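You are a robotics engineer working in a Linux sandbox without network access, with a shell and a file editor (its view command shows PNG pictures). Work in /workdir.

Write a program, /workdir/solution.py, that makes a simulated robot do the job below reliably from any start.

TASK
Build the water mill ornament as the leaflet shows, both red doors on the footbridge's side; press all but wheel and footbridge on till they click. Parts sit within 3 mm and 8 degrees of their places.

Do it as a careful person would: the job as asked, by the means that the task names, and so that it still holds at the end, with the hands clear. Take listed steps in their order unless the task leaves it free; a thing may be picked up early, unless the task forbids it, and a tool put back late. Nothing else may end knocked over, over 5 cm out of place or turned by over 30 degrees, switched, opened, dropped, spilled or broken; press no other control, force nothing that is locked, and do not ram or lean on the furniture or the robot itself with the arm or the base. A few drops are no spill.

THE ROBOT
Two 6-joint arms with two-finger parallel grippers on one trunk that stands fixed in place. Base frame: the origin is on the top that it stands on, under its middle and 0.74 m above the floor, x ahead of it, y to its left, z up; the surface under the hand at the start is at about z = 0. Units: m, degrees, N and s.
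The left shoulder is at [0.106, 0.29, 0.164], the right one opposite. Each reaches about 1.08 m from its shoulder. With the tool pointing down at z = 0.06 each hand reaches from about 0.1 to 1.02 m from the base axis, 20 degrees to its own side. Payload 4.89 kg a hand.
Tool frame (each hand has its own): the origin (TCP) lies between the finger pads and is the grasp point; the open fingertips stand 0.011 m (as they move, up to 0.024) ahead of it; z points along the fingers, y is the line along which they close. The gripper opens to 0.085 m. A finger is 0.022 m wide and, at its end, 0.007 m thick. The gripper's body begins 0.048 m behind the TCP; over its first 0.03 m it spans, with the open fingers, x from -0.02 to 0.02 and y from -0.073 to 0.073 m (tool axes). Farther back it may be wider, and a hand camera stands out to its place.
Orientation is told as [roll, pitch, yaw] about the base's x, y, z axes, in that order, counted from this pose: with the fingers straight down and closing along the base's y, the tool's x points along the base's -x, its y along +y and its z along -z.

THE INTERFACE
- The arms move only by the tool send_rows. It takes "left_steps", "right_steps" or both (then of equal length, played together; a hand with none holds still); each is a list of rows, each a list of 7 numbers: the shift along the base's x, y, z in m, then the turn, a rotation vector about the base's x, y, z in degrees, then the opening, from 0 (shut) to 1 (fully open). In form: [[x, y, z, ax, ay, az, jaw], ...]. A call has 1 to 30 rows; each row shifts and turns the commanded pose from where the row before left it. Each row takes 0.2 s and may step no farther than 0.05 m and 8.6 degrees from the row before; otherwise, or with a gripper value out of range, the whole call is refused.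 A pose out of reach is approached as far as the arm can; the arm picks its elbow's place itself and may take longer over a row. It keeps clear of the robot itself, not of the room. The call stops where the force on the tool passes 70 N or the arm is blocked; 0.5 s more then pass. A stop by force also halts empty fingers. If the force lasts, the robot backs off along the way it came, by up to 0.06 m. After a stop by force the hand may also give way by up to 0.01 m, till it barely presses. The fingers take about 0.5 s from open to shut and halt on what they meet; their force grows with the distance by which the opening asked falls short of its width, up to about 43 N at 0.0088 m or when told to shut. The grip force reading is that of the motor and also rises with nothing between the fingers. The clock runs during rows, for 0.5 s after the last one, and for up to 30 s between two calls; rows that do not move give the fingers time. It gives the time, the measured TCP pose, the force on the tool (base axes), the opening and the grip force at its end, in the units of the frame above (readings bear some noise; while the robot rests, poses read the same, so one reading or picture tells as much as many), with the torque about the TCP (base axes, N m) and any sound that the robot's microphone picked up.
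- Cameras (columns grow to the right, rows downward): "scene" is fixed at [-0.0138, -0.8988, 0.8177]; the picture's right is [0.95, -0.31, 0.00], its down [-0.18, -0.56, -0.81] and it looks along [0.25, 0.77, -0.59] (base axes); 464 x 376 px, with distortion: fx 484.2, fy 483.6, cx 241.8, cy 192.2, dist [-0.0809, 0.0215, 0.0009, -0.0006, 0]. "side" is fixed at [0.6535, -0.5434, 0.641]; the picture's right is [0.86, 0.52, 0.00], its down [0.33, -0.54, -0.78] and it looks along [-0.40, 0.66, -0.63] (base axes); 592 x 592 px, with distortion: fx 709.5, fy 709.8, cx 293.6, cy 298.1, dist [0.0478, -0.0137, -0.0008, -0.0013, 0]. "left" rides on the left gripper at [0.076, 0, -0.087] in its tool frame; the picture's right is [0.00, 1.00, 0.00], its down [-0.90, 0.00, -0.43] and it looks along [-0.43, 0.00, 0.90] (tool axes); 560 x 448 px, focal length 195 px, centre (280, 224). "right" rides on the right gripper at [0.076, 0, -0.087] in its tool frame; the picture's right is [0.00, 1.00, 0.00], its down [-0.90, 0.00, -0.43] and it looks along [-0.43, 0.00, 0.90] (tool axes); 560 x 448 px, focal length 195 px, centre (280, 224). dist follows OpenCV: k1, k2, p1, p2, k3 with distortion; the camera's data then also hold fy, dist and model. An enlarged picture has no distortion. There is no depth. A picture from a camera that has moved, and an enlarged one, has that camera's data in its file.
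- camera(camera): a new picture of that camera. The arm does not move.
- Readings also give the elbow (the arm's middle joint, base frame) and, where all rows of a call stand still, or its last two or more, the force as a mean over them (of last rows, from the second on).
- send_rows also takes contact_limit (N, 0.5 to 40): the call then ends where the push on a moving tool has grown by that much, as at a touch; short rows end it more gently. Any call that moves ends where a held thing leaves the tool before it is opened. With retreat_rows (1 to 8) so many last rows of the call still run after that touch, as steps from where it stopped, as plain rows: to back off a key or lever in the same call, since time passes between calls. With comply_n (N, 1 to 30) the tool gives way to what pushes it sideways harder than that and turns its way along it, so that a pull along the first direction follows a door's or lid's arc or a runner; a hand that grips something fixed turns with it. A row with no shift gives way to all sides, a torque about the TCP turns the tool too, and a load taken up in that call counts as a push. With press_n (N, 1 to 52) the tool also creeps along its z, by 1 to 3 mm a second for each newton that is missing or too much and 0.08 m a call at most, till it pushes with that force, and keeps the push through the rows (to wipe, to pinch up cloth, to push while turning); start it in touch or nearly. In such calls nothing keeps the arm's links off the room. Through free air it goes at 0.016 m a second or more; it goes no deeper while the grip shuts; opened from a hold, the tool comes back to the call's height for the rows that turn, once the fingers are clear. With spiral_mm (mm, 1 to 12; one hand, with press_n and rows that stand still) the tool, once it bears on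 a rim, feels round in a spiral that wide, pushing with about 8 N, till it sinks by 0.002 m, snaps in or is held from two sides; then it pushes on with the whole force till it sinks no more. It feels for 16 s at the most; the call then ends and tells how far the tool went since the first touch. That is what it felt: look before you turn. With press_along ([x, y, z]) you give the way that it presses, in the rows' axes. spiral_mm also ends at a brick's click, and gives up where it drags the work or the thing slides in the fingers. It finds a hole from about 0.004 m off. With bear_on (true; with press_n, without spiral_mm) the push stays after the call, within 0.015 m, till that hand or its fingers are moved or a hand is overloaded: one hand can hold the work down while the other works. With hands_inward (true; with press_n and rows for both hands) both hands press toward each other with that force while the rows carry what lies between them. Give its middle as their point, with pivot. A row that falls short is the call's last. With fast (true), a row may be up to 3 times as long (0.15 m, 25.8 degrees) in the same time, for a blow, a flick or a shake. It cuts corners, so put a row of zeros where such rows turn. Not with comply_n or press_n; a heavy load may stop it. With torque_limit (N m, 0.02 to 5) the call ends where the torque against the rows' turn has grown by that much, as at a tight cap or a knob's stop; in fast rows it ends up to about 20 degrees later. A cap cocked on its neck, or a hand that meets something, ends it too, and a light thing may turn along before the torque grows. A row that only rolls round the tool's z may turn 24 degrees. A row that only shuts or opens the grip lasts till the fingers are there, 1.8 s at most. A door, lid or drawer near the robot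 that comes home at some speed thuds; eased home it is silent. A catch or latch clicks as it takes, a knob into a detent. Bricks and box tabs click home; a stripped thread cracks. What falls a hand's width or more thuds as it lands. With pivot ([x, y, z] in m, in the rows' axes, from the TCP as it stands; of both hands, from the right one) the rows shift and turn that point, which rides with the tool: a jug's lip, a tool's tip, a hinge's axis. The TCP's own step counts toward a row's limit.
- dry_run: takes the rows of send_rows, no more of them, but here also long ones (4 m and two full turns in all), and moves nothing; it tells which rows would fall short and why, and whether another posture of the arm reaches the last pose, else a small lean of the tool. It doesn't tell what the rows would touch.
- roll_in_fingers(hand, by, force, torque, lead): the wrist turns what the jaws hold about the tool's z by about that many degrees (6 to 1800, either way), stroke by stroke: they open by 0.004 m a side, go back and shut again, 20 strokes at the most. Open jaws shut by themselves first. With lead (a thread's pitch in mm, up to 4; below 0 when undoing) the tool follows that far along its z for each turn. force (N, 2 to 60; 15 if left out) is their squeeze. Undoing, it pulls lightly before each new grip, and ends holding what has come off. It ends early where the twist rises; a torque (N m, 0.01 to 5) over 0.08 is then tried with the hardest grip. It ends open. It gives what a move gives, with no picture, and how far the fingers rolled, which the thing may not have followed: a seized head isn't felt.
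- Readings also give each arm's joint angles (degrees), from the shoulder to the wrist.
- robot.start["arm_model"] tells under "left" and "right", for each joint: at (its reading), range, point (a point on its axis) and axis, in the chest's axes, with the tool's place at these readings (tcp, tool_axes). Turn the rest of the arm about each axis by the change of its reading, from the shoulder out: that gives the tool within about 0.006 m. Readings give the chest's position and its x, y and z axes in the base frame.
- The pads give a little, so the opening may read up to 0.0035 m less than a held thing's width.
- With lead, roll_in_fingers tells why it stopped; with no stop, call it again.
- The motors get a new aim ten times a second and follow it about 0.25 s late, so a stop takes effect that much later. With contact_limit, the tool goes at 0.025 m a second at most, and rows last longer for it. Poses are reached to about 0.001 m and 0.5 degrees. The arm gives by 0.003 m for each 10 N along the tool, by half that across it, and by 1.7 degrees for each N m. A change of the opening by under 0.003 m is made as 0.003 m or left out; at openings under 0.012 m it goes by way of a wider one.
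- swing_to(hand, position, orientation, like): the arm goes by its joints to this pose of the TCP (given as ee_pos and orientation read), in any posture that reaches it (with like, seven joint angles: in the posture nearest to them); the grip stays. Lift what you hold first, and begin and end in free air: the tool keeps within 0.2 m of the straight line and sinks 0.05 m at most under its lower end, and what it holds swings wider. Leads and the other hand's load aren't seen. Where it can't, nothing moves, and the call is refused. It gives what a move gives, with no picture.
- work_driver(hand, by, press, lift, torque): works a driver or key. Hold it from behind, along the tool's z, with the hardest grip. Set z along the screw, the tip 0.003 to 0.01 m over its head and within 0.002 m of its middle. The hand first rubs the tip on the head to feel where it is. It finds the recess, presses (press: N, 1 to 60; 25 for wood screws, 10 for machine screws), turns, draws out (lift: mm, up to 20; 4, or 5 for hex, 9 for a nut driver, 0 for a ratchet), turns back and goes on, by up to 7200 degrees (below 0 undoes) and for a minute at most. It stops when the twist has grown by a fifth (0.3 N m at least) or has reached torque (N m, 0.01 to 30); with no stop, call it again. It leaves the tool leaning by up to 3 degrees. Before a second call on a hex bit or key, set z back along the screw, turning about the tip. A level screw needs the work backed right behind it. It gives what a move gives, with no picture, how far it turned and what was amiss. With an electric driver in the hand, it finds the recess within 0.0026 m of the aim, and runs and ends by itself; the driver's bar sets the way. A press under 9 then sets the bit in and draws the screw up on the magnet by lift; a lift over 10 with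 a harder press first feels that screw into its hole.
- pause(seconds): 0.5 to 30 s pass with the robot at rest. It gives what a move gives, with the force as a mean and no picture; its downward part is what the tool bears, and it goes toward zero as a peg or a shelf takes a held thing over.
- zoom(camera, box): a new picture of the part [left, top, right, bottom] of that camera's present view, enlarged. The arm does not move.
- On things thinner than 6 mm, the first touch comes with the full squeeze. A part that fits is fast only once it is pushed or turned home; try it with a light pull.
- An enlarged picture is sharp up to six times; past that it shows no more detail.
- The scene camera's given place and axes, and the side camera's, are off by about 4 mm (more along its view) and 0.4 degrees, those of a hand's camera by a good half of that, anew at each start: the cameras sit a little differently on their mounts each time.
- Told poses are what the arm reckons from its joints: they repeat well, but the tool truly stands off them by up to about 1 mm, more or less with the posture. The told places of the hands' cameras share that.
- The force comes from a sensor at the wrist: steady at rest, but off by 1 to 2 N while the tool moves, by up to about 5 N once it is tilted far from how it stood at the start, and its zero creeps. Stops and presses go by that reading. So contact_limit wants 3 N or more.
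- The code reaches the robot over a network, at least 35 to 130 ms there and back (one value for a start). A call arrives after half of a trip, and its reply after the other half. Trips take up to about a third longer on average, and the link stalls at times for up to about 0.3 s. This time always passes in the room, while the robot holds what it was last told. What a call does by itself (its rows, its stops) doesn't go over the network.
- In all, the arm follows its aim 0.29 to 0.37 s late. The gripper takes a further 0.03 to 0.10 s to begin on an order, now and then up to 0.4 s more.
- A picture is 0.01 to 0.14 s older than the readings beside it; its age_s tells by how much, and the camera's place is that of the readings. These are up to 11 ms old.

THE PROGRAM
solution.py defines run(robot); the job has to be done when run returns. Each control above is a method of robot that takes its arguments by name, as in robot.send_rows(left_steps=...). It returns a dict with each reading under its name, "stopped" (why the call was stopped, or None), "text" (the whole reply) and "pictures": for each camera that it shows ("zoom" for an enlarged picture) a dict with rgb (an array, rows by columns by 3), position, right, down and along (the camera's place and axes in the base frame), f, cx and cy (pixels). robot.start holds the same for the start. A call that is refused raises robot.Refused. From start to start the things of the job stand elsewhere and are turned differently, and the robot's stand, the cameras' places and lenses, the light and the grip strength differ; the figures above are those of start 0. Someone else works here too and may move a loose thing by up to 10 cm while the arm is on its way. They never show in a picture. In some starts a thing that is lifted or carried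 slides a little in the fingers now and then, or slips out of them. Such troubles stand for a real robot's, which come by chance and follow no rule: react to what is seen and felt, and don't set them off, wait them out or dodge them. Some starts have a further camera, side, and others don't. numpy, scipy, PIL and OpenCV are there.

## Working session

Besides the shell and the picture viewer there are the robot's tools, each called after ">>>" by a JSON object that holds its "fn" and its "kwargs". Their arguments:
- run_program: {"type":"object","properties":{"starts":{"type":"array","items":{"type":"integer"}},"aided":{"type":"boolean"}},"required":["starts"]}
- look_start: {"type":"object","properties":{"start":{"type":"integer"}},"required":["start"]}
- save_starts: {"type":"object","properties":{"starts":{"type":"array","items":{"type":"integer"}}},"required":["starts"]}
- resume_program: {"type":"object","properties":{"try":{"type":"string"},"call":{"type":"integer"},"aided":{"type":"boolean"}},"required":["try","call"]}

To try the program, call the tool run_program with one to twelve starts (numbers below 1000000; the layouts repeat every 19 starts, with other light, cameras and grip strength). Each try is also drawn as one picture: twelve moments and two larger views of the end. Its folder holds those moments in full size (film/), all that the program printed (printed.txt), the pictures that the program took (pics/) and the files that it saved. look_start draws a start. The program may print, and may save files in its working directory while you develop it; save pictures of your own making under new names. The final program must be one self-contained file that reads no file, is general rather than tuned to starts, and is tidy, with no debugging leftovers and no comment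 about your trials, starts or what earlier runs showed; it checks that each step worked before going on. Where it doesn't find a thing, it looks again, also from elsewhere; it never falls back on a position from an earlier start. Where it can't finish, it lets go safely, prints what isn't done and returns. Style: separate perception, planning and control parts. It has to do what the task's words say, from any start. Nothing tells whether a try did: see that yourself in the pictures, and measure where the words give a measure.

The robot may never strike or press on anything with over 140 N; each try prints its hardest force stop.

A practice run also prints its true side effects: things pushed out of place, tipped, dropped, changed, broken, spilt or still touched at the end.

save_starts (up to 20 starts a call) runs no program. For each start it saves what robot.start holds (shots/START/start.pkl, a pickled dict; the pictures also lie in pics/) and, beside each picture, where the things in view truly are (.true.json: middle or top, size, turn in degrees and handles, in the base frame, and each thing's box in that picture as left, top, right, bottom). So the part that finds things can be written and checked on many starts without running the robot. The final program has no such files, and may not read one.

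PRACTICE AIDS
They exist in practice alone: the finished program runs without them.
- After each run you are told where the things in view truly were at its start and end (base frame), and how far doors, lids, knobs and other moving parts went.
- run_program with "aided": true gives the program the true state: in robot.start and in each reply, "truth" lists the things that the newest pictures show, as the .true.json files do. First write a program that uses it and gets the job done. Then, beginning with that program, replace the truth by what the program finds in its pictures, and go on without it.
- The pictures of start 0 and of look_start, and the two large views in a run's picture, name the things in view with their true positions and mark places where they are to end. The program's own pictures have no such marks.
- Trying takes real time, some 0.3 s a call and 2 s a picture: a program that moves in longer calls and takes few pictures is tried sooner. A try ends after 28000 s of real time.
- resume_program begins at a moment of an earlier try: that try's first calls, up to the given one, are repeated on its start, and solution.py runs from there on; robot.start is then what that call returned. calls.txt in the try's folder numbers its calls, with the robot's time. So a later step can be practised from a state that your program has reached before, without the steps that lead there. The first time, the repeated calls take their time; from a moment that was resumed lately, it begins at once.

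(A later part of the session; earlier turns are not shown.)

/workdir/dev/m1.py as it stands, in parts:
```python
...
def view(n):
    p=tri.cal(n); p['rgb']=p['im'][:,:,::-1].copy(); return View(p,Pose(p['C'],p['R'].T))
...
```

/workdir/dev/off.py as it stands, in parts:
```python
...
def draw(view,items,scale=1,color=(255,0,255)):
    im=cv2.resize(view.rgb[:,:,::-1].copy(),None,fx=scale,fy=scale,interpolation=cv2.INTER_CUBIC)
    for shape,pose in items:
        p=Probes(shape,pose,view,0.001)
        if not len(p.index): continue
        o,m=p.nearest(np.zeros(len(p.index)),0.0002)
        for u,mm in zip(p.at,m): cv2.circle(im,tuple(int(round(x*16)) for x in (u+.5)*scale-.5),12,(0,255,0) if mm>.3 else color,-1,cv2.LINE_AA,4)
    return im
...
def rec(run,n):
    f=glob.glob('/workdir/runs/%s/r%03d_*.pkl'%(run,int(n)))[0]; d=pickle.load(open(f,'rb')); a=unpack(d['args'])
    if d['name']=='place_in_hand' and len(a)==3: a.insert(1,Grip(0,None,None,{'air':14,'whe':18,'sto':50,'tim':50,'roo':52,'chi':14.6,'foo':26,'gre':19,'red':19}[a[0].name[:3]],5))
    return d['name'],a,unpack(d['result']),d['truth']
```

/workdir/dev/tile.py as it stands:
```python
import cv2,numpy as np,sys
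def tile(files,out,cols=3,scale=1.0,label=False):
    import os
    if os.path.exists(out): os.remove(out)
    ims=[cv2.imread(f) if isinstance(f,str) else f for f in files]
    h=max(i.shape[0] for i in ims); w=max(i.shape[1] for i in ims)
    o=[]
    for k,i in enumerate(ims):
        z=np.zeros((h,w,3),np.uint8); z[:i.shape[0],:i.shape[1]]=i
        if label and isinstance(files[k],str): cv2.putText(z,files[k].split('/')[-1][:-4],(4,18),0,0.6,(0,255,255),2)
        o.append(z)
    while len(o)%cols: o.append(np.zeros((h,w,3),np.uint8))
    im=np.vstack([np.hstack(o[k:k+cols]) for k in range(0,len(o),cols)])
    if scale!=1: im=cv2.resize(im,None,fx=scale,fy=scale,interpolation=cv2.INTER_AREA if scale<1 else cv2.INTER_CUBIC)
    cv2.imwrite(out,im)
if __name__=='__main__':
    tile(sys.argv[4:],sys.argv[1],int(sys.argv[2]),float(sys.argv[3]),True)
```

```bash
cd /workdir; L(){ grep -v "feel False\|trim\|revise  " runs/$1/log.txt | cut -c1-200; }; L 040_start117 | awk '/#95 /{f=1} f' | grep -v "identify base" | head -60; cd dev; cat > q18.py <<'E'
from off import *
ims=[]
name,(part,grip,held,view),res,truth=rec('040_start117',85); ims.append(draw(view,[(part.shape,view.tool@held)]))
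for n in (87,91,95):
    name,(part,views,scene),res,truth=rec('040_start117',n)
    ims+=[draw(v,[(part.shape,res[0])] if res[0] else []) for v in views[:2]]
ims=[np.clip(i*1.3,0,255).astype(np.uint8) for i in ims+ims[:2]]
cv2.imwrite('/tmp/a.png',np.vstack([np.hstack(ims[k:k+3]) for k in (0,3,6)]))
E
OMP_NUM_THREADS=1 python3 q18.py
```

```text
640/1365 #95 identify green plant n2 [194.2 46.1 38.7|-98.3 -19.3 -84.5] sure=True d[-60.8 16.7 39.5|2.8 101.4 -51.4] sh0.28 ag0.88 T-err[-1.1 -0.5 -1.4] tilt93 yaw93.0 4.9s
640/1365    plan 52.0s
640/1365 DRAG green plant left [210.1 58.7 70.8|-180.0 -35.0 -120.0] [21.21 21.22 -0.04]
641/1396    shut 0.0 34.4 F [ 0.4  0.8 -0.3]
644/1405 #96 pinpoint green plant d[0.6 0.1 -0.0|-0.0 -0.0 -0.9] sh0.35 ag0.93 T-err[-0.5 -1.  -1.4] tilt93 yaw93.0 0.1s
659/1431 #98 revise green plant:[253.1 67.0 -23.3|-13.9 -14.5 139.1] T-err[ 19.7   6.  -19.6] tilt98 yaw99.0 8.9s
665/1450 #99 identify green plant n2 [252.1 31.1 -1.9|14.9 -30.4 -96.1] sure=True d[-1.0 -35.9 21.5|-38.8 6.0 132.0] sh0.21 ag0.56 T-err[10.1  2.7 -2.1] tilt98 yaw99.0 4.3s
665/1450 SETBACK no way to take the green plant @ make_room < next_move < g < <lambda> < make_move
680/1489 #103 identify green plant n2 [196.5 41.9 38.7|-97.8 2.6 -81.0] sure=True d[-55.6 10.8 40.5|18.5 109.9 -17.4] sh0.36 ag0.92 T-err[ 0.7 -0.3  0.3] tilt98 yaw99.0 4.7s
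680/1489    plan 23.4s
680/1489 DRAG green plant left [212.3 55.5 70.7|-180.0 -35.0 -120.0] [ 5.75 13.85 -0.03]
681/1518    shut 0.0 34.1 F [ 1.1  0.5 -0.4]
684/1527 #104 pinpoint green plant d[-0.0 0.1 0.0|-0.0 -0.0 -1.2] sh0.47 ag0.91 T-err[ 0.8 -1.   0.3] tilt98 yaw99.0 0.1s
688/1537    feel True off [0.55 0.41 2.5 ] F [0.1 0.9 0.5] 0.001
696/1548 #106 revise green plant:[254.7 66.4 -22.9|-15.6 5.3 -135.0] T-err[ 25.2   8.2 -18.6] tilt99 yaw100.0 9.0s
702/1569 #107 identify green plant n2 None sure=False None  T[0.234, 0.048, 0.033] 4.3s
702/1569 SETBACK the green plant is not as it seemed @ inspect < is_seated < build_in < take_step < build
707/1576 #109 revise green plant:None T[0.234, 0.048, 0.033] 9.6s
712/1589 #111 revise green plant:[197.5 41.8 40.3|96.4 33.1 103.6] T-err[1.6 1.  3.4] tilt99 yaw100.0 9.8s
720/1612 #113 identify green plant n2 [196.8 41.6 38.8|97.9 9.4 102.1] sure=True d[-0.7 -0.2 -1.6|22.8 6.7 -2.1] sh0.30 ag0.91 T-err[0.6 1.3 0.4] tilt99 yaw100.0 5.4s
720/1612    plan 21.8s
720/1612 DRAG green plant left [212.5 55.3 70.7|-180.0 -35.0 -120.0] [ 5.75 13.85 -0.04]
721/1640    shut 0.0 33.3 F [ 1.  -0.5  0. ]
724/1650 #114 pinpoint green plant d[0.3 -0.4 0.0|-0.0 0.0 -0.9] sh0.48 ag0.94 T-err[1.1 0.3 0.4] tilt99 yaw100.0 0.1s
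728/1659    feel True off [0.56 0.61 2.37] F [0.  1.3 0.3] 0.001
736/1671 #116 revise green plant:[258.4 69.0 -29.1|-13.9 -8.1 125.5] T-err[ 19.5  10.5 -24.5] tilt99 yaw102.0 8.5s
742/1690 #117 identify green plant n2 [196.4 40.6 38.2|97.2 1.8 100.9] sure=True d[-61.9 -28.4 67.3|-49.9 99.6 -10.2] sh0.47 ag0.91 T-err[ 0.3 -0.8  0.3] tilt99 yaw102.0 4.3s
742/1690    plan 20.2s
742/1690 DRAG green plant left [212.2 54.4 70.3|-180.0 -35.0 -120.0] [ 5.75 13.86 -0.04]
743/1716    shut 0.0 33.7 F [ 0.4 -0.3 -0.1]
746/1726 #118 pinpoint green plant d[0.7 0.3 0.0|-0.0 0.0 0.3] sh0.43 ag0.94 T-err[ 1.  -0.2  0.3] tilt99 yaw102.0 0.1s
750/1735    feel True off [0.62 0.13 3.26] F [0.  0.9 0. ] 0.001
758/1747 #120 revise green plant:[253.0 67.4 -17.2|8.5 -14.3 86.7] T-err[ 24.3   9.  -12.8] tilt99 yaw103.0 8.9s
764/1766 #121 identify green plant n2 [253.5 33.8 -9.6|6.3 30.6 128.7] sure=True d[0.5 -33.6 7.6|-43.1 -16.2 40.1] sh0.20 ag0.67 T-err[10.2  3.2 -9.5] tilt99 yaw103.0 4.4s
764/1766 SETBACK no way to take the green plant @ make_room < next_move < g < <lambda> < make_move
779/1799 #125 identify green plant n2 [196.7 40.6 38.7|97.9 5.5 103.5] sure=True d[-56.8 6.8 48.3|-21.6 89.7 -48.2] sh0.48 ag0.89 T-err[0.3 0.5 0.3] tilt99 yaw103.0 4.0s
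779/1799    plan 19.7s
779/1799 DRAG green plant left [212.4 54.6 70.8|-180.0 -35.0 -120.0] [ 5.74 13.86 -0.05]
780/1824    shut 0.0 33.9 F [ 0.7 -0.3 -0.8]
783/1834 #126 pinpoint green plant d[0.5 -0.2 0.0|-0.0 0.0 -0.3] sh0.46 ag0.94 T-err[0.9 0.1 0.3] tilt99 yaw103.0 0.1s
787/1843    feel True off [0.27 1.08 2.52] F [0.6 0.3 0.2] 0.001
795/1854 #128 revise green plant:[255.2 66.2 -13.7|17.9 7.3 -54.5] T-err[14.4  6.  -9.9] tilt99 yaw103.0 8.8s
801/1874 #129 identify green plant n2 [196.5 40.7 38.7|97.9 3.4 102.9] sure=True d[-58.7 -25.5 52.4|94.7 38.0 117.8] sh0.56 ag0.91 T-err[0.1 0.4 0.3] tilt99 yaw103.0 4.9s
801/1874    plan 22.3s
801/1874 DRAG green plant left [212.2 54.7 70.8|-180.0 -35.0 -120.0] [ 5.75 13.86 -0.06]
802/1902    shut 0.0 33.6 F [ 1.  -0.1 -0.2]
806/1912 #130 pinpoint green plant d[0.5 -0.3 0.0|-0.0 0.0 -0.2] sh0.46 ag0.94 T-err[0.7 0.  0.3] tilt99 yaw103.0 0.1s
810/1922    feel True off [0.6  0.9  2.69] F [-0.1  0.5  0.2] 0.001
818/1934 #132 revise green plant:[255.5 70.2 -21.0|-14.2 16.1 -130.2] T-err[ 21.7   6.7 -17.8] tilt99 yaw103.0 9.4s
824/1954 #133 identify green plant n2 [196.9 40.5 38.6|99.3 1.4 102.1] sure=True d[-58.6 -29.8 59.6|-131.0 44.9 -90.8] sh0.59 ag0.94 T-err[ 0.4 -0.2 -0.8] tilt99 yaw103.0 5.5s
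824/1954    plan 51.1s
824/1954 DRAG green plant left [212.6 54.4 70.7|-180.0 -35.0 -120.0] [21.24 21.18 -0.12]
825/1985    shut 0.0 34.6 F [ 0.5 -0.3 -0.3]
828/1996 #134 pinpoint green plant d[-0.1 -0.2 0.0|0.0 -0.0 0.1] sh0.45 ag0.94 T-err[ 0.3 -0.3 -0.8] tilt99 yaw103.0 0.1s
833/2007    feel True off [0.93 0.79 2.93] F [0.  0.4 0.4] 0.001
841/2020 #136 revise green plant:[256.5 67.3 -21.9|-16.6 -3.9 143.6] T-err[ 17.5   8.1 -17.6] tilt99 yaw102.0 9.5s
847/2040 #137 identify green plant n2 [196.5 40.5 38.7|-97.9 -2.5 -77.2] sure=True d[-60.1 -26.8 60.6|83.5 53.1 106.4] sh0.45 ag0.91 T-err[ 0.3 -0.7  0.3] tilt99 yaw102.0 4.2s
847/2040    plan 21.4s
847/2040 DRAG green plant left [212.2 54.5 70.7|-180.0 -35.0 -120.0] [ 5.76 13.85 -0.06]
848/2067    shut 0.0 33.8 F [ 1.2 -0.3 -0.2]
```

View /tmp/a.png

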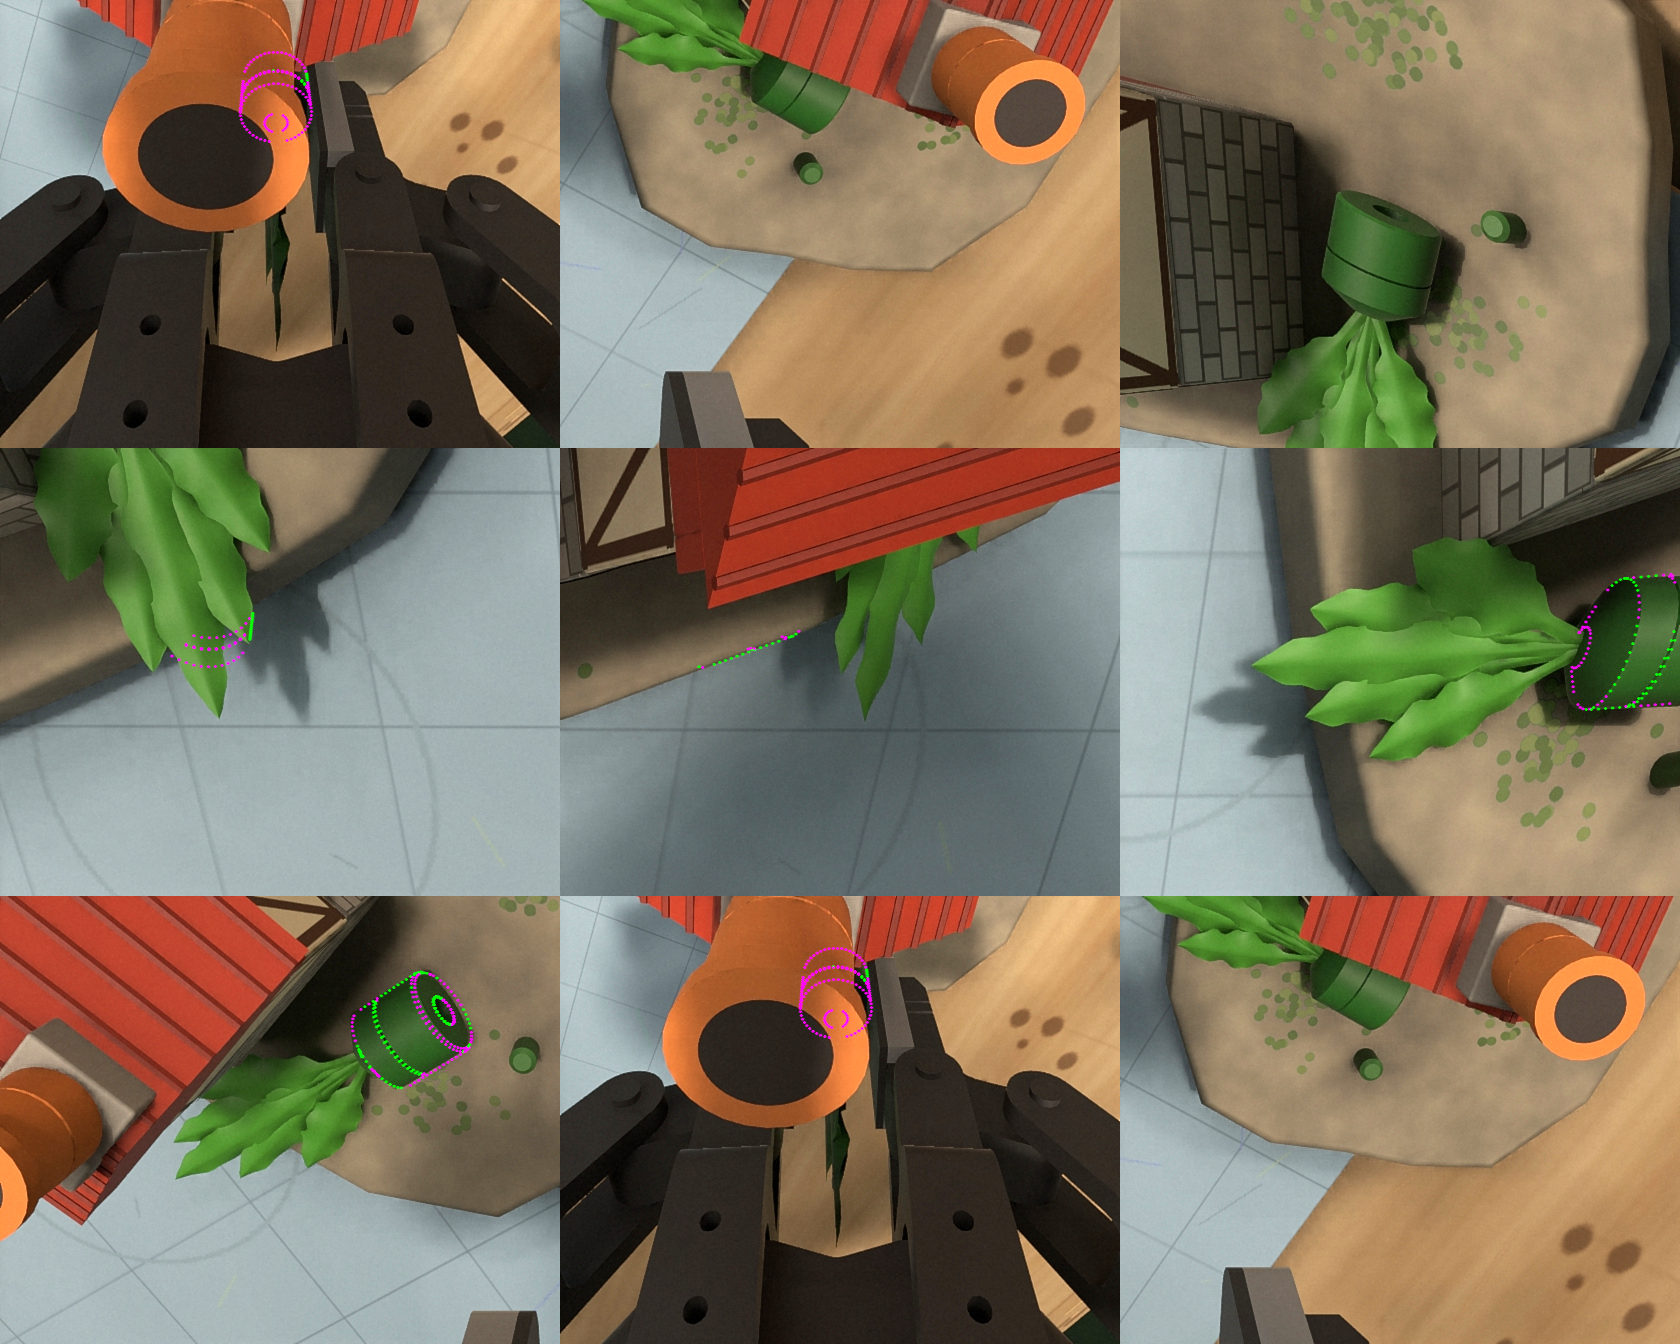

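```bash
cd /workdir; wc -l src/*; cat src/00_head* src/10_geometry* src/20_model*
```

```text
    20 src/00_head.py
   212 src/10_geometry.py
   212 src/20_model.py
    34 src/25_gripper.py
   274 src/30_fit.py
    71 src/35_anyhow.py
   400 src/40_scene.py
    74 src/50_kin.py
   433 src/55_plan.py
   161 src/70_control.py
   128 src/75_eyes.py
   178 src/80_hands.py
   118 src/85_job.py
  2315 total
"""Builds the water mill ornament: model, perception, planning, control, and the job itself."""

import collections
import copy
import dataclasses
import functools
import itertools

import cv2
import numpy as np
from scipy import ndimage
from scipy.linalg import block_diag
from scipy.spatial import ConvexHull
from scipy.spatial.distance import cdist
from scipy.spatial.transform import Rotation


class Setback(Exception):
    """A step did not go as planned."""

# ---------------------------------------------------------------------------
# Geometry
# ---------------------------------------------------------------------------

MM = 0.001
EX, EY, EZ = np.eye(3)
SWATCHES = 1200

Edges = collections.namedtuple("Edges", "points tangents normal_a normal_b soft weights")
Swatches = collections.namedtuple("Swatches", "points normals paints area")


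def first(items):
    return items[0]


def unit(v):
    return np.asarray(v, float) / max(np.linalg.norm(v), 1e-12)


def turn(axis, degrees):
    return Rotation.from_rotvec(unit(axis) * np.radians(degrees)).as_matrix()


def angle_between(a, b):
    return float(np.degrees(np.arccos(np.clip(unit(a) @ unit(b), -1.0, 1.0))))


def heading(v):
    return float(np.degrees(np.arctan2(v[1], v[0])))


def swing(a, b):
    """The smallest rotation that takes direction a to direction b."""
    axis = np.cross(a, b)
    return turn(axis if axis.any() else np.cross(a, np.roll(a, 1)), angle_between(a, b))


class Pose:
    """A rigid placement: x -> R x + p."""

    def __init__(self, p=(0.0, 0.0, 0.0), R=None):
        self.p = np.array(p, float)
        self.R = np.eye(3) if R is None else np.array(R, float)

    def __matmul__(self, other):
        return Pose(self.R @ other.p + self.p, self.R @ other.R)

    def __call__(self, points):
        return np.asarray(points, float) @ self.R.T + self.p

    def inverse(self):
        return Pose(-self.R.T @ self.p, self.R.T)

    def shifted(self, by):
        return Pose(self.p + by, self.R)

    def backed(self, distance):
        """The same pose, drawn back along its own z."""
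        return self.shifted(-distance * self.R[:, 2])

    def turned(self, R, about):
        return Pose(R @ (self.p - about) + about, R @ self.R)

    def gap(self, other):
        """Distance and angle (degrees) to another pose."""
        angle = Rotation.from_matrix(self.R.T @ other.R).magnitude()
        return float(np.linalg.norm(self.p - other.p)), float(np.degrees(angle))


class Solid:
    """A convex body. `paint` names its colour; edges that bend by less than `smooth` degrees show only in outline."""

    def __init__(self, corners_mm, paint=None, smooth=0, drawn=True):
        self.corners = np.array(corners_mm, float) * MM
        self.paint, self.drawn = paint, drawn
        hull = ConvexHull(self.corners)
        self.triangles, self.normals = self.corners[hull.simplices], hull.equations[:, :3]
        face = (np.abs(hull.equations[:, None] - hull.equations[None]).max(2) < 1e-6).argmax(1)
        self.planes = hull.equations[np.unique(face)]
        self.edges = []
        for a, neighbours in enumerate(hull.neighbors):
            for b in neighbours:
                if a < b and face[a] != face[b]:
                    ends = self.corners[np.intersect1d(hull.simplices[a], hull.simplices[b])]
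                    soft = angle_between(self.normals[a], self.normals[b]) < smooth
                    self.edges.append((*ends, self.normals[a], self.normals[b], soft))


def box(x, y, z, paint=None, **options):
    return Solid(list(itertools.product(x, y, z)), paint, **options)


def ring(radius, z, centre=(0.0, 0.0), sides=24):
    a = np.arange(sides) * 2 * np.pi / sides
    radius = radius * 2 / (1 + np.cos(np.pi / sides))
    return np.c_[centre[0] + radius * np.cos(a), centre[1] + radius * np.sin(a), np.full(sides, z)]


def lathe(profile, paint=None, centre=(0.0, 0.0), sides=24, axes=(0, 1, 2), drawn=True):
    """A turned body from (radius, height) pairs; `axes` lays it along another axis."""
    corners = np.vstack([ring(r, z, centre, sides) for r, z in profile])
    return Solid(corners[:, list(axes)], paint, smooth=23, drawn=drawn)


def outline(corners_mm, normal=None):
    """A closed line on a surface; without a normal it runs round the z axis."""
    corners = np.array(corners_mm, float) * MM
    lines = []
    for a, b in zip(corners, np.roll(corners, -1, 0)):
        facing = unit((a + b) * [1, 1, 0] if normal is None else normal)
        lines.append((a, b, facing, facing, False))
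    return lines


def points_along(a, b, spacing):
    count = max(1, round(np.linalg.norm(b - a) / spacing))
    return a + (b - a) * (np.arange(count)[:, None] + 0.5) / count


def chain(places, spacing=0.03):
    return np.vstack([points_along(a, b, spacing) for a, b in zip(places, places[1:])] + [places])


class Shape:
    """Solids and painted lines, with sample points on their edges and faces."""

    def __init__(self, solids, lines=(), spacing=2.0):
        self.solids, self.lines, self.spacing = list(solids), list(lines), spacing * MM
        self.corners = np.vstack([s.corners for s in self.solids])
        self.low, self.high = self.corners.min(0), self.corners.max(0)
        self.middle, self.radius = (self.low + self.high) / 2, np.linalg.norm(self.high - self.low) / 2
        self.planes = np.vstack([s.planes for s in self.solids])
        self.paints = sorted({s.paint for s in self.solids if s.paint})
        self.firsts = np.cumsum([0] + [len(s.planes) for s in self.solids[:-1]])

    def edges(self):
        """Samples along everything that can show as an edge in a picture."""
        rows = []
        for a, b, na, nb, soft in [e for s in self.solids if s.drawn for e in s.edges] + self.lines:
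            points = points_along(a, b, self.spacing)
            weight = min(1.0, 2 * np.linalg.norm(b - a) / len(points) / self.spacing)
            rows += [(point, unit(b - a), na, nb, soft, weight) for point in points]
        return Edges(*map(np.array, zip(*rows)))

    def swatches(self):
        """Samples spread evenly over the faces, each standing for the same area."""
        triangles = np.vstack([s.triangles for s in self.solids])
        normals = np.vstack([s.normals for s in self.solids])
        paints = np.array([s.paint for s in self.solids for _ in s.normals])
        sides = triangles[:, 1:] - triangles[:, :1]
        areas = np.cumsum(np.linalg.norm(np.cross(sides[:, 0], sides[:, 1]), axis=1) / 2)
        steps = np.arange(SWATCHES) + 0.5
        index = np.searchsorted(areas, steps / SWATCHES * areas[-1])
        shares = steps[:, None] * [0.7548777, 0.5698403] % 1
        shares = np.where(shares.sum(1, keepdims=True) > 1, 1 - shares, shares)
        points = triangles[index, 0] + (shares[..., None] * sides[index]).sum(1)
        return Swatches(points, normals[index], paints[index], areas[-1] / SWATCHES)

    def skin(self):
        """Samples that stand for the body when its distance to another is measured."""
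        samples = [points_along(a, b, 1.5 * self.spacing) for s in self.solids for a, b, *_ in s.edges]
        samples = np.vstack(samples + [self.corners])
        return samples[np.unique(np.rint(samples / (0.6 * self.spacing)), axis=0, return_index=True)[1]]

    def distances(self, points):
        """How far each point (in the shape's frame) is from it, at least; negative inside."""
        return np.maximum.reduceat(points @ self.planes[:, :3].T + self.planes[:, 3], self.firsts, axis=1).min(1)

    def distance(self, points, limit):
        """The least distance of any of the points, if it is under the limit."""
        near = ((points > self.low - limit) & (points < self.high + limit)).all(1)
        return float(self.distances(points[near]).min(initial=limit))

    def hides(self, points, eye):
        """Which points are hidden from the eye by this shape (all in its own frame)."""
        hidden, sight = np.zeros(len(points), bool), eye - points
        centre = eye - self.middle
        near = centre @ centre - (sight @ centre) ** 2 / (sight ** 2).sum(1) < self.radius ** 2
        height = points[near] @ self.planes[:, :3].T + self.planes[:, 3] + 0.1 * MM
        rate = sight[near] @ self.planes[:, :3].T
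        crossing = -height / np.where(np.abs(rate) < 1e-12, 1e-12, rate)
        enters = np.maximum.reduceat(np.where(rate < 0, crossing, 0.0), self.firsts, axis=1)
        leaves = np.minimum.reduceat(np.where(rate >= 0, crossing, 1.0), self.firsts, axis=1)
        hidden[near] = (np.maximum(enters, 0.0) < np.minimum(leaves, 1.0)).any(1)
        return hidden

    def edges_seen_from(self, eye):
        """Indices of the edge samples that an eye (in the shape's frame) can see."""
        sight = eye - self.edges.points
        sight /= np.linalg.norm(sight, axis=1)[:, None]
        a, b = (sight * self.edges.normal_a).sum(1), (sight * self.edges.normal_b).sum(1)
        shown = np.flatnonzero(np.where(self.edges.soft, a * b < 0, np.maximum(a, b) > 0.12))
        return shown[~self.hides(self.edges.points[shown], eye)]


def separation(shape, pose, bodies, limit):
    """How far a shape stays from (shape, pose) bodies, up to the limit."""
    least = limit
    for other, other_pose in bodies:
        into = other_pose.inverse() @ pose
        if np.linalg.norm(into(shape.middle) - other.middle) < shape.radius + other.radius + limit:
            least = min(least, other.distance(into(shape.skin), limit), shape.distance(into.inverse()(other.skin), limit))
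    return least


def clearance(shape, pose, bodies, limit):
    """The same, with the table top among the bodies."""
    return min(pose(shape.corners)[:, 2].min(), separation(shape, pose, bodies, limit))
# ---------------------------------------------------------------------------
# Model of the kit (millimetres; every part stands on z = 0 as it is built in)
# ---------------------------------------------------------------------------

ROCK_TOP = 18.0
ROCK_OUTLINE = [(-131.0, 17.9), (-124.4, 39.0), (-97.8, 55.2), (-58.8, 62.0), (-19.4, 64.7), (16.0, 66.0),
                (55.5, 63.7), (92.5, 54.2), (116.8, 37.4), (127.3, 17.8), (128.5, -1.8), (124.9, -21.1),
                (116.1, -41.3), (94.3, -59.2), (55.8, -68.5), (17.5, -69.1), (-22.4, -68.3), (-58.7, -66.8),
                (-99.6, -60.2), (-123.8, -42.6), (-128.5, -21.5)]
STREAM_BANKS = [((24.6, 57.8), (48.5, 52.4)), ((17.0, 23.4), (41.8, 22.1)), ((21.8, -14.1), (46.6, -14.9)),
                ((19.2, -40.0), (44.2, -38.9)), ((24.5, -63.1), (48.5, -57.6))]
RIPPLE = [(35.4, 52.6), (30.5, 22.7), (35.4, -14.4), (32.9, -57.9)]
MILL, BEARINGS, NOZZLE, CHIMNEY = (-32.0, 18.0), (30.0, 18.0), (72.0, 22.0), (-16.0, 0.0)
GREEN_PEG, RED_PEG, BRIDGE_PEGS = (-102.0, 2.0), (102.0, -16.0), ((9.0, -42.0), (57.0, -42.0))
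LEAVES = [[(-2, 21), (-14.5, 40), (-16, 50), (-14.5, 56.5), (-7, 49), (1, 21)],
          [(-2, 21), (-10.3, 56), (-7, 70), (-3, 63), (1, 21)],
          [(-2, 21), (-4.2, 64), (1, 78), (4.8, 67), (2, 21)],
          [(0, 21), (4, 61), (9.5, 66), (11, 60), (9.5, 47), (2, 21)],
          [(1, 21), (4.5, 42), (10.5, 49), (16.7, 52), (17, 44), (13, 33)]]


def spigot(centre, bottom, top, paint):
    steps = ((21.45, bottom), (21.45, top - 1.5), (19.95, top))
    return Solid([(centre[0] + a * h, centre[1] + b * h, z) for a in (-1, 1) for b in (-1, 1) for h, z in steps], paint)


def hollow():
    """The opening underneath that takes a spigot."""
    return outline([(-21.8, -21.8, 0), (21.8, -21.8, 0), (21.8, 21.8, 0), (-21.8, 21.8, 0)], -EZ)


def peg(centre, radius, bottom, top):
    return lathe([(radius, bottom), (radius, top - 1), (radius - 1, top)], None, centre, sides=16)


def fork(centre, inner, bottom, notch, top, paint):
    """Two notched posts that take the wheel's axle."""
    solids = []
    for side in (-1, 1):
        ys = (centre[1] + side * inner, centre[1] + side * (inner + 5))
        solids.append(box((centre[0] - 9, centre[0] + 9), ys, (bottom, notch), paint))
        prong = ((3.6, notch), (9, notch), (9, top), (5.8, top), (3.6, top - 4))
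        solids += [Solid([(centre[0] + s * x, y, z) for y in ys for x, z in prong], paint) for s in (-1, 1)]
    return solids


def socket_lines(radius, groove):
    """The groove round a push-on foot and the hole under it, which counts threefold as it tells the ends apart."""
    return outline(ring(radius, groove - 0.5)) + outline(ring(radius, groove)) + 3 * outline(ring(3.3, 0), -EZ)


def base_shape():
    flat = lambda points, z=ROCK_TOP: np.c_[points, np.full(len(points), z)]
    left, right = np.array(STREAM_BANKS).transpose(1, 0, 2)
    solids = [Solid(np.vstack([flat(np.multiply(ROCK_OUTLINE, 1.012), 0), flat(ROCK_OUTLINE)]), "rock", smooth=180)]
    for a, b in zip(STREAM_BANKS, STREAM_BANKS[1:]):
        solids.append(Solid(np.vstack([flat(a + b, ROCK_TOP - 1), flat(a + b, ROCK_TOP + 0.12)]), "water", drawn=False))
    solids += [spigot(MILL, ROCK_TOP, 24, "grey"), peg(NOZZLE, 3, ROCK_TOP, 26)]
    solids += [peg(p, 3, ROCK_TOP, 27) for p in (GREEN_PEG, RED_PEG)] + [peg(p, 2.5, ROCK_TOP, 27) for p in BRIDGE_PEGS]
    solids += fork(BEARINGS, 12.5, ROCK_TOP, 48.8, 58, "rock") + [box((69, 75), (55, 75), (6, 12), drawn=False)]
    ripple = np.vstack([flat(RIPPLE) + 1.2 * EX, flat(RIPPLE)[::-1] - 1.2 * EX])
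    lines = [flat(np.vstack([left, right[::-1]])), ripple]
    return Shape(solids, [piece for line in lines for piece in outline(line, EZ)])


def storey_shape(height, paint):
    door = box((-7, 7), (-25.12, -24), (0, 24), "door", drawn=False)
    walls = box((-25, 25), (-25, 25), (0, height), paint)
    return Shape([walls, spigot((0, 0), height, height + 5, paint), door], hollow())


def roof_shape():
    gables = [(x, y, z) for x in (-26, 26) for y, z in ((-31, 8), (31, 8), (0, 34))]
    return Shape([box((-26, 26), (-27, 27), (0, 8), "red"), Solid(gables, "red"),
                  box((-24, -8), (-8, 8), (26, 35), "grey"), peg(CHIMNEY, 3, 35, 42)], hollow())


def wheel_shape():
    """Its origin is the middle of the axle, which lies along y."""
    across = (0, 2, 1)
    solids = [lathe([(28, 7 * s), (28, 9 * s)], "brown", sides=32, axes=across) for s in (-1, 1)]
    solids += [lathe([(26.5, -7), (26.5, 7)], "brown", axes=across, drawn=False),
               lathe([(5.5, -11.7), (5.5, 11.7)], "brown", sides=16, axes=across, drawn=False),
               lathe([(2.4, -21), (3, -20.4), (3, 20.4), (2.4, 21)], "brown", sides=16, axes=across)]
    return Shape(solids, [line for s in (-1, 1) for line in outline(ring(20, 9 * s, sides=32)[:, across], s * EY)])


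def bridge_shape():
    solids = [box((-31.9, 31.9), (-12.9, 12.9), (0, 4.5), "ochre")]
    for ys in ((-12.9, -10.6), (10.6, 12.9)):
        solids.append(box((-31.9, 31.9), ys, (15.1, 18.4), "ochre"))
        solids += [box((x - 1.8, x + 1.8), ys, (4.5, 15.1), "ochre") for x in range(-30, 31, 15)]
    return Shape(solids, [line for x in (-24, 24) for line in outline(ring(3.5, 4.5, (x, 0), 16), EZ)])


def air_stone_shape():
    return Shape([lathe([(6.5, 0), (7, 0.5), (7, 21), (6, 22)], "blue")], socket_lines(7, 9), spacing=1.2)


def pot_shape():
    solids = [lathe([(6.2, 0), (6.8, 0.6), (6.8, 18)], "orange"), lathe([(6.8, 18), (7.5, 19), (7.5, 21.9)], "orange"),
              lathe([(4.9, 21.8), (4.9, 22.02)])]
    return Shape(solids, socket_lines(6.8, 9), spacing=1.2)


def plant_shape(paint):
    leaves = [Solid([(x, y, z) for x, z in leaf for y in (-1.2, 1.2)], paint, drawn=False) for leaf in LEAVES]
    foot = lathe([(9, 0), (9.5, 0.5), (9.5, 17), (3, 21)], paint)
    return Shape([foot] + leaves, socket_lines(9.5, 11), spacing=1.2)


def turns(axis, count):
    return tuple(turn(axis, 360 * k / count) for k in range(count))


# A box in a part whose two faces across `axis` take the pads; `cost` tells against it.
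Pinch = collections.namedtuple("Pinch", "axis x y z cost", defaults=[0.0])
# Where the fingertips bear when they press a part home, how far apart, and their headings.
Push = collections.namedtuple("Push", "point opening headings")


@dataclasses.dataclass(eq=False)
class Part:
    name: str
    shape: Shape
    seat: tuple = (0, 0, 0)
    lead: float = 0.0             # how far it slides onto its peg
    pinches: tuple = ()
    push: Push = None             # None for the parts that do not click
    axle: np.ndarray = None       # the axis about which the gripped piece is round
    same: tuple = turns(EZ, 1)    # turns that make no difference once it is built in
    alike: tuple = turns(EZ, 1)   # turns that do, but look much the same
    leafy: bool = False
    twist: float = 0.0            # its turn on the seat

    @property
    def spins(self):
        """Turns about the axle, where they change nothing."""
        return turns(EZ, 1) if self.axle is None or self.leafy else turns(self.axle, 12)

    def rests(self):
        """The attitudes in which it can lie on a flat top, the upright one first."""
        corners, downs = self.shape.corners - self.shape.swatches.points.mean(0), []
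        for *down, offset in sorted(ConvexHull(corners).equations, key=lambda face: (face[2] > -0.999, -face[3])):
            nudged = np.array([swing(EZ, down) @ spin @ turn(EX, 12) @ EZ for spin in turns(EZ, 12)])
            steady = (corners @ nudged.T).max(0).min() > -offset - 0.1 * MM
            twins = [a @ b @ c @ down for a in self.same for b in self.alike for c in self.spins]
            if steady and not any(angle_between(twin, known) < 25 for twin in twins for known in downs):
                downs.append(down)
        return [swing(down, -EZ) for down in downs]

    def attitudes(self):
        """The rests, and those that only look like them."""
        found = []
        for rest, same, alike in itertools.product(self.rests, self.same, self.alike):
            if all(angle_between(spin @ (rest @ same @ alike)[2], known[2]) > 25 for known in found for spin in self.spins):
                found.append(rest @ same @ alike)
        return found


def storey(name, height, paint, level, lead):
    pinches = tuple(Pinch(axis, (-25, 25), (-25, 25), (0, height)) for axis in (0, 1))
    return Part(name, storey_shape(height, paint), (*MILL, level), lead, pinches,
                Push((0, 0, height + 5), 0, range(0, 360, 90)), alike=turns(EZ, 4))


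def stub(name, shape, seat, lead, radius):
    pinches = (Pinch(0, (-radius, radius), (0, 0), (1, 22)), Pinch(2, (-5, 5), (-5, 5), (0, 22), 2.0))
    return Part(name, shape, seat, lead, pinches, Push((0, 0, 22), 0, range(0, 360, 30)),
                axle=EZ, same=turns(EZ, 12), alike=turns(EX, 2))


def plant(name, paint, place):
    pinches = (Pinch(0, (-9.5, 9.5), (0, 0), (1, 17)), Pinch(1, (0, 0), (-9.5, 9.5), (1, 17)))
    return Part(name, plant_shape(paint), (*place, ROCK_TOP), 9, pinches, Push((0, 0, 19.2), 12, (0, 180)),
                axle=EZ, same=turns(EZ, 2), leafy=True, twist=8.5)


BASE = Part("base", base_shape(), pinches=tuple(Pinch(0, (21, 39), y, (24, 58)) for y in ((0.5, 5.5), (30.5, 35.5))))
WHEEL_REST = Part("wheel rest", Shape([box((-30, 30), (-28, 28), (0, 5), "wood")] + fork((0, 0), 13, 5, 35, 44, None)))
WHEEL_ON_REST = Pose((0, 0, 38 * MM))
WHEEL = Part("wheel", wheel_shape(), (*BEARINGS, 51.8), 9,
             (Pinch(1, (-14, 14), (-9, 9), (11, 27)), Pinch(0, (-28, 28), (-9, 9), (0, 0), 3.0)),
             axle=EY, same=turns(EZ, 2))

# In the leaflet's order. Seated, the storeys have the base's own axes, so both doors face the footbridge.
STEPS = [
    stub("air stone", air_stone_shape(), (*NOZZLE, ROCK_TOP), 8, 7.0),
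    WHEEL,
    storey("stone storey", 40, "grey", ROCK_TOP, 6),
    storey("timbered storey", 34, "cream", 58, 5),
    Part("roof", roof_shape(), (*MILL, 92), 5,
         (Pinch(0, (-26, 26), (-14, 14), (0, 22)), Pinch(1, (-26, 26), (-31, 31), (8, 8), 3.0)),
         Push((5, 0, 34), 0, (90, 270, 0, 180)), alike=turns(EZ, 2)),
    stub("chimney pot", pot_shape(), (*np.add(MILL, CHIMNEY), 127), 7, 7.3),
    Part("footbridge", bridge_shape(), (*np.mean(BRIDGE_PEGS, 0), ROCK_TOP), 9,
         (Pinch(1, (-32, 32), (-13, 13), (0, 18.6)), Pinch(0, (-32, 32), (-13, 13), (0, 18.4), 1.5)), same=turns(EZ, 2)),
    plant("green plant", "green", GREEN_PEG),
    plant("red plant", "crimson", RED_PEG),
]

MILL_PARTS = [part for part in STEPS if part.seat[:2] == MILL]

BOARD = Shape([box((-300, 300), (-145, 145), (0, 9), "board")], spacing=4.0)
BOARD_TOP = BOARD.high[2]
LEAFLET = Shape([Solid([(x, y, z) for x in (-212, 212) for y, z in ((0, 0), (0, 4), (120, 267), (195, 0))])], spacing=6.0)
# The corner of the room, from the board's middle: the wall behind the leaflet, its window sill and the wall on the left.
WALLS = Shape([box((375, 500), (-900, 800), (0, 1000)), box((315, 400), (-900, 250), (400, 445)),
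               box((-900, 500), (640, 800), (0, 1000))], spacing=30.0)
TRUNK = Shape([box((-200, 62), (-60, 60), (0, 700))], spacing=8.0)
```

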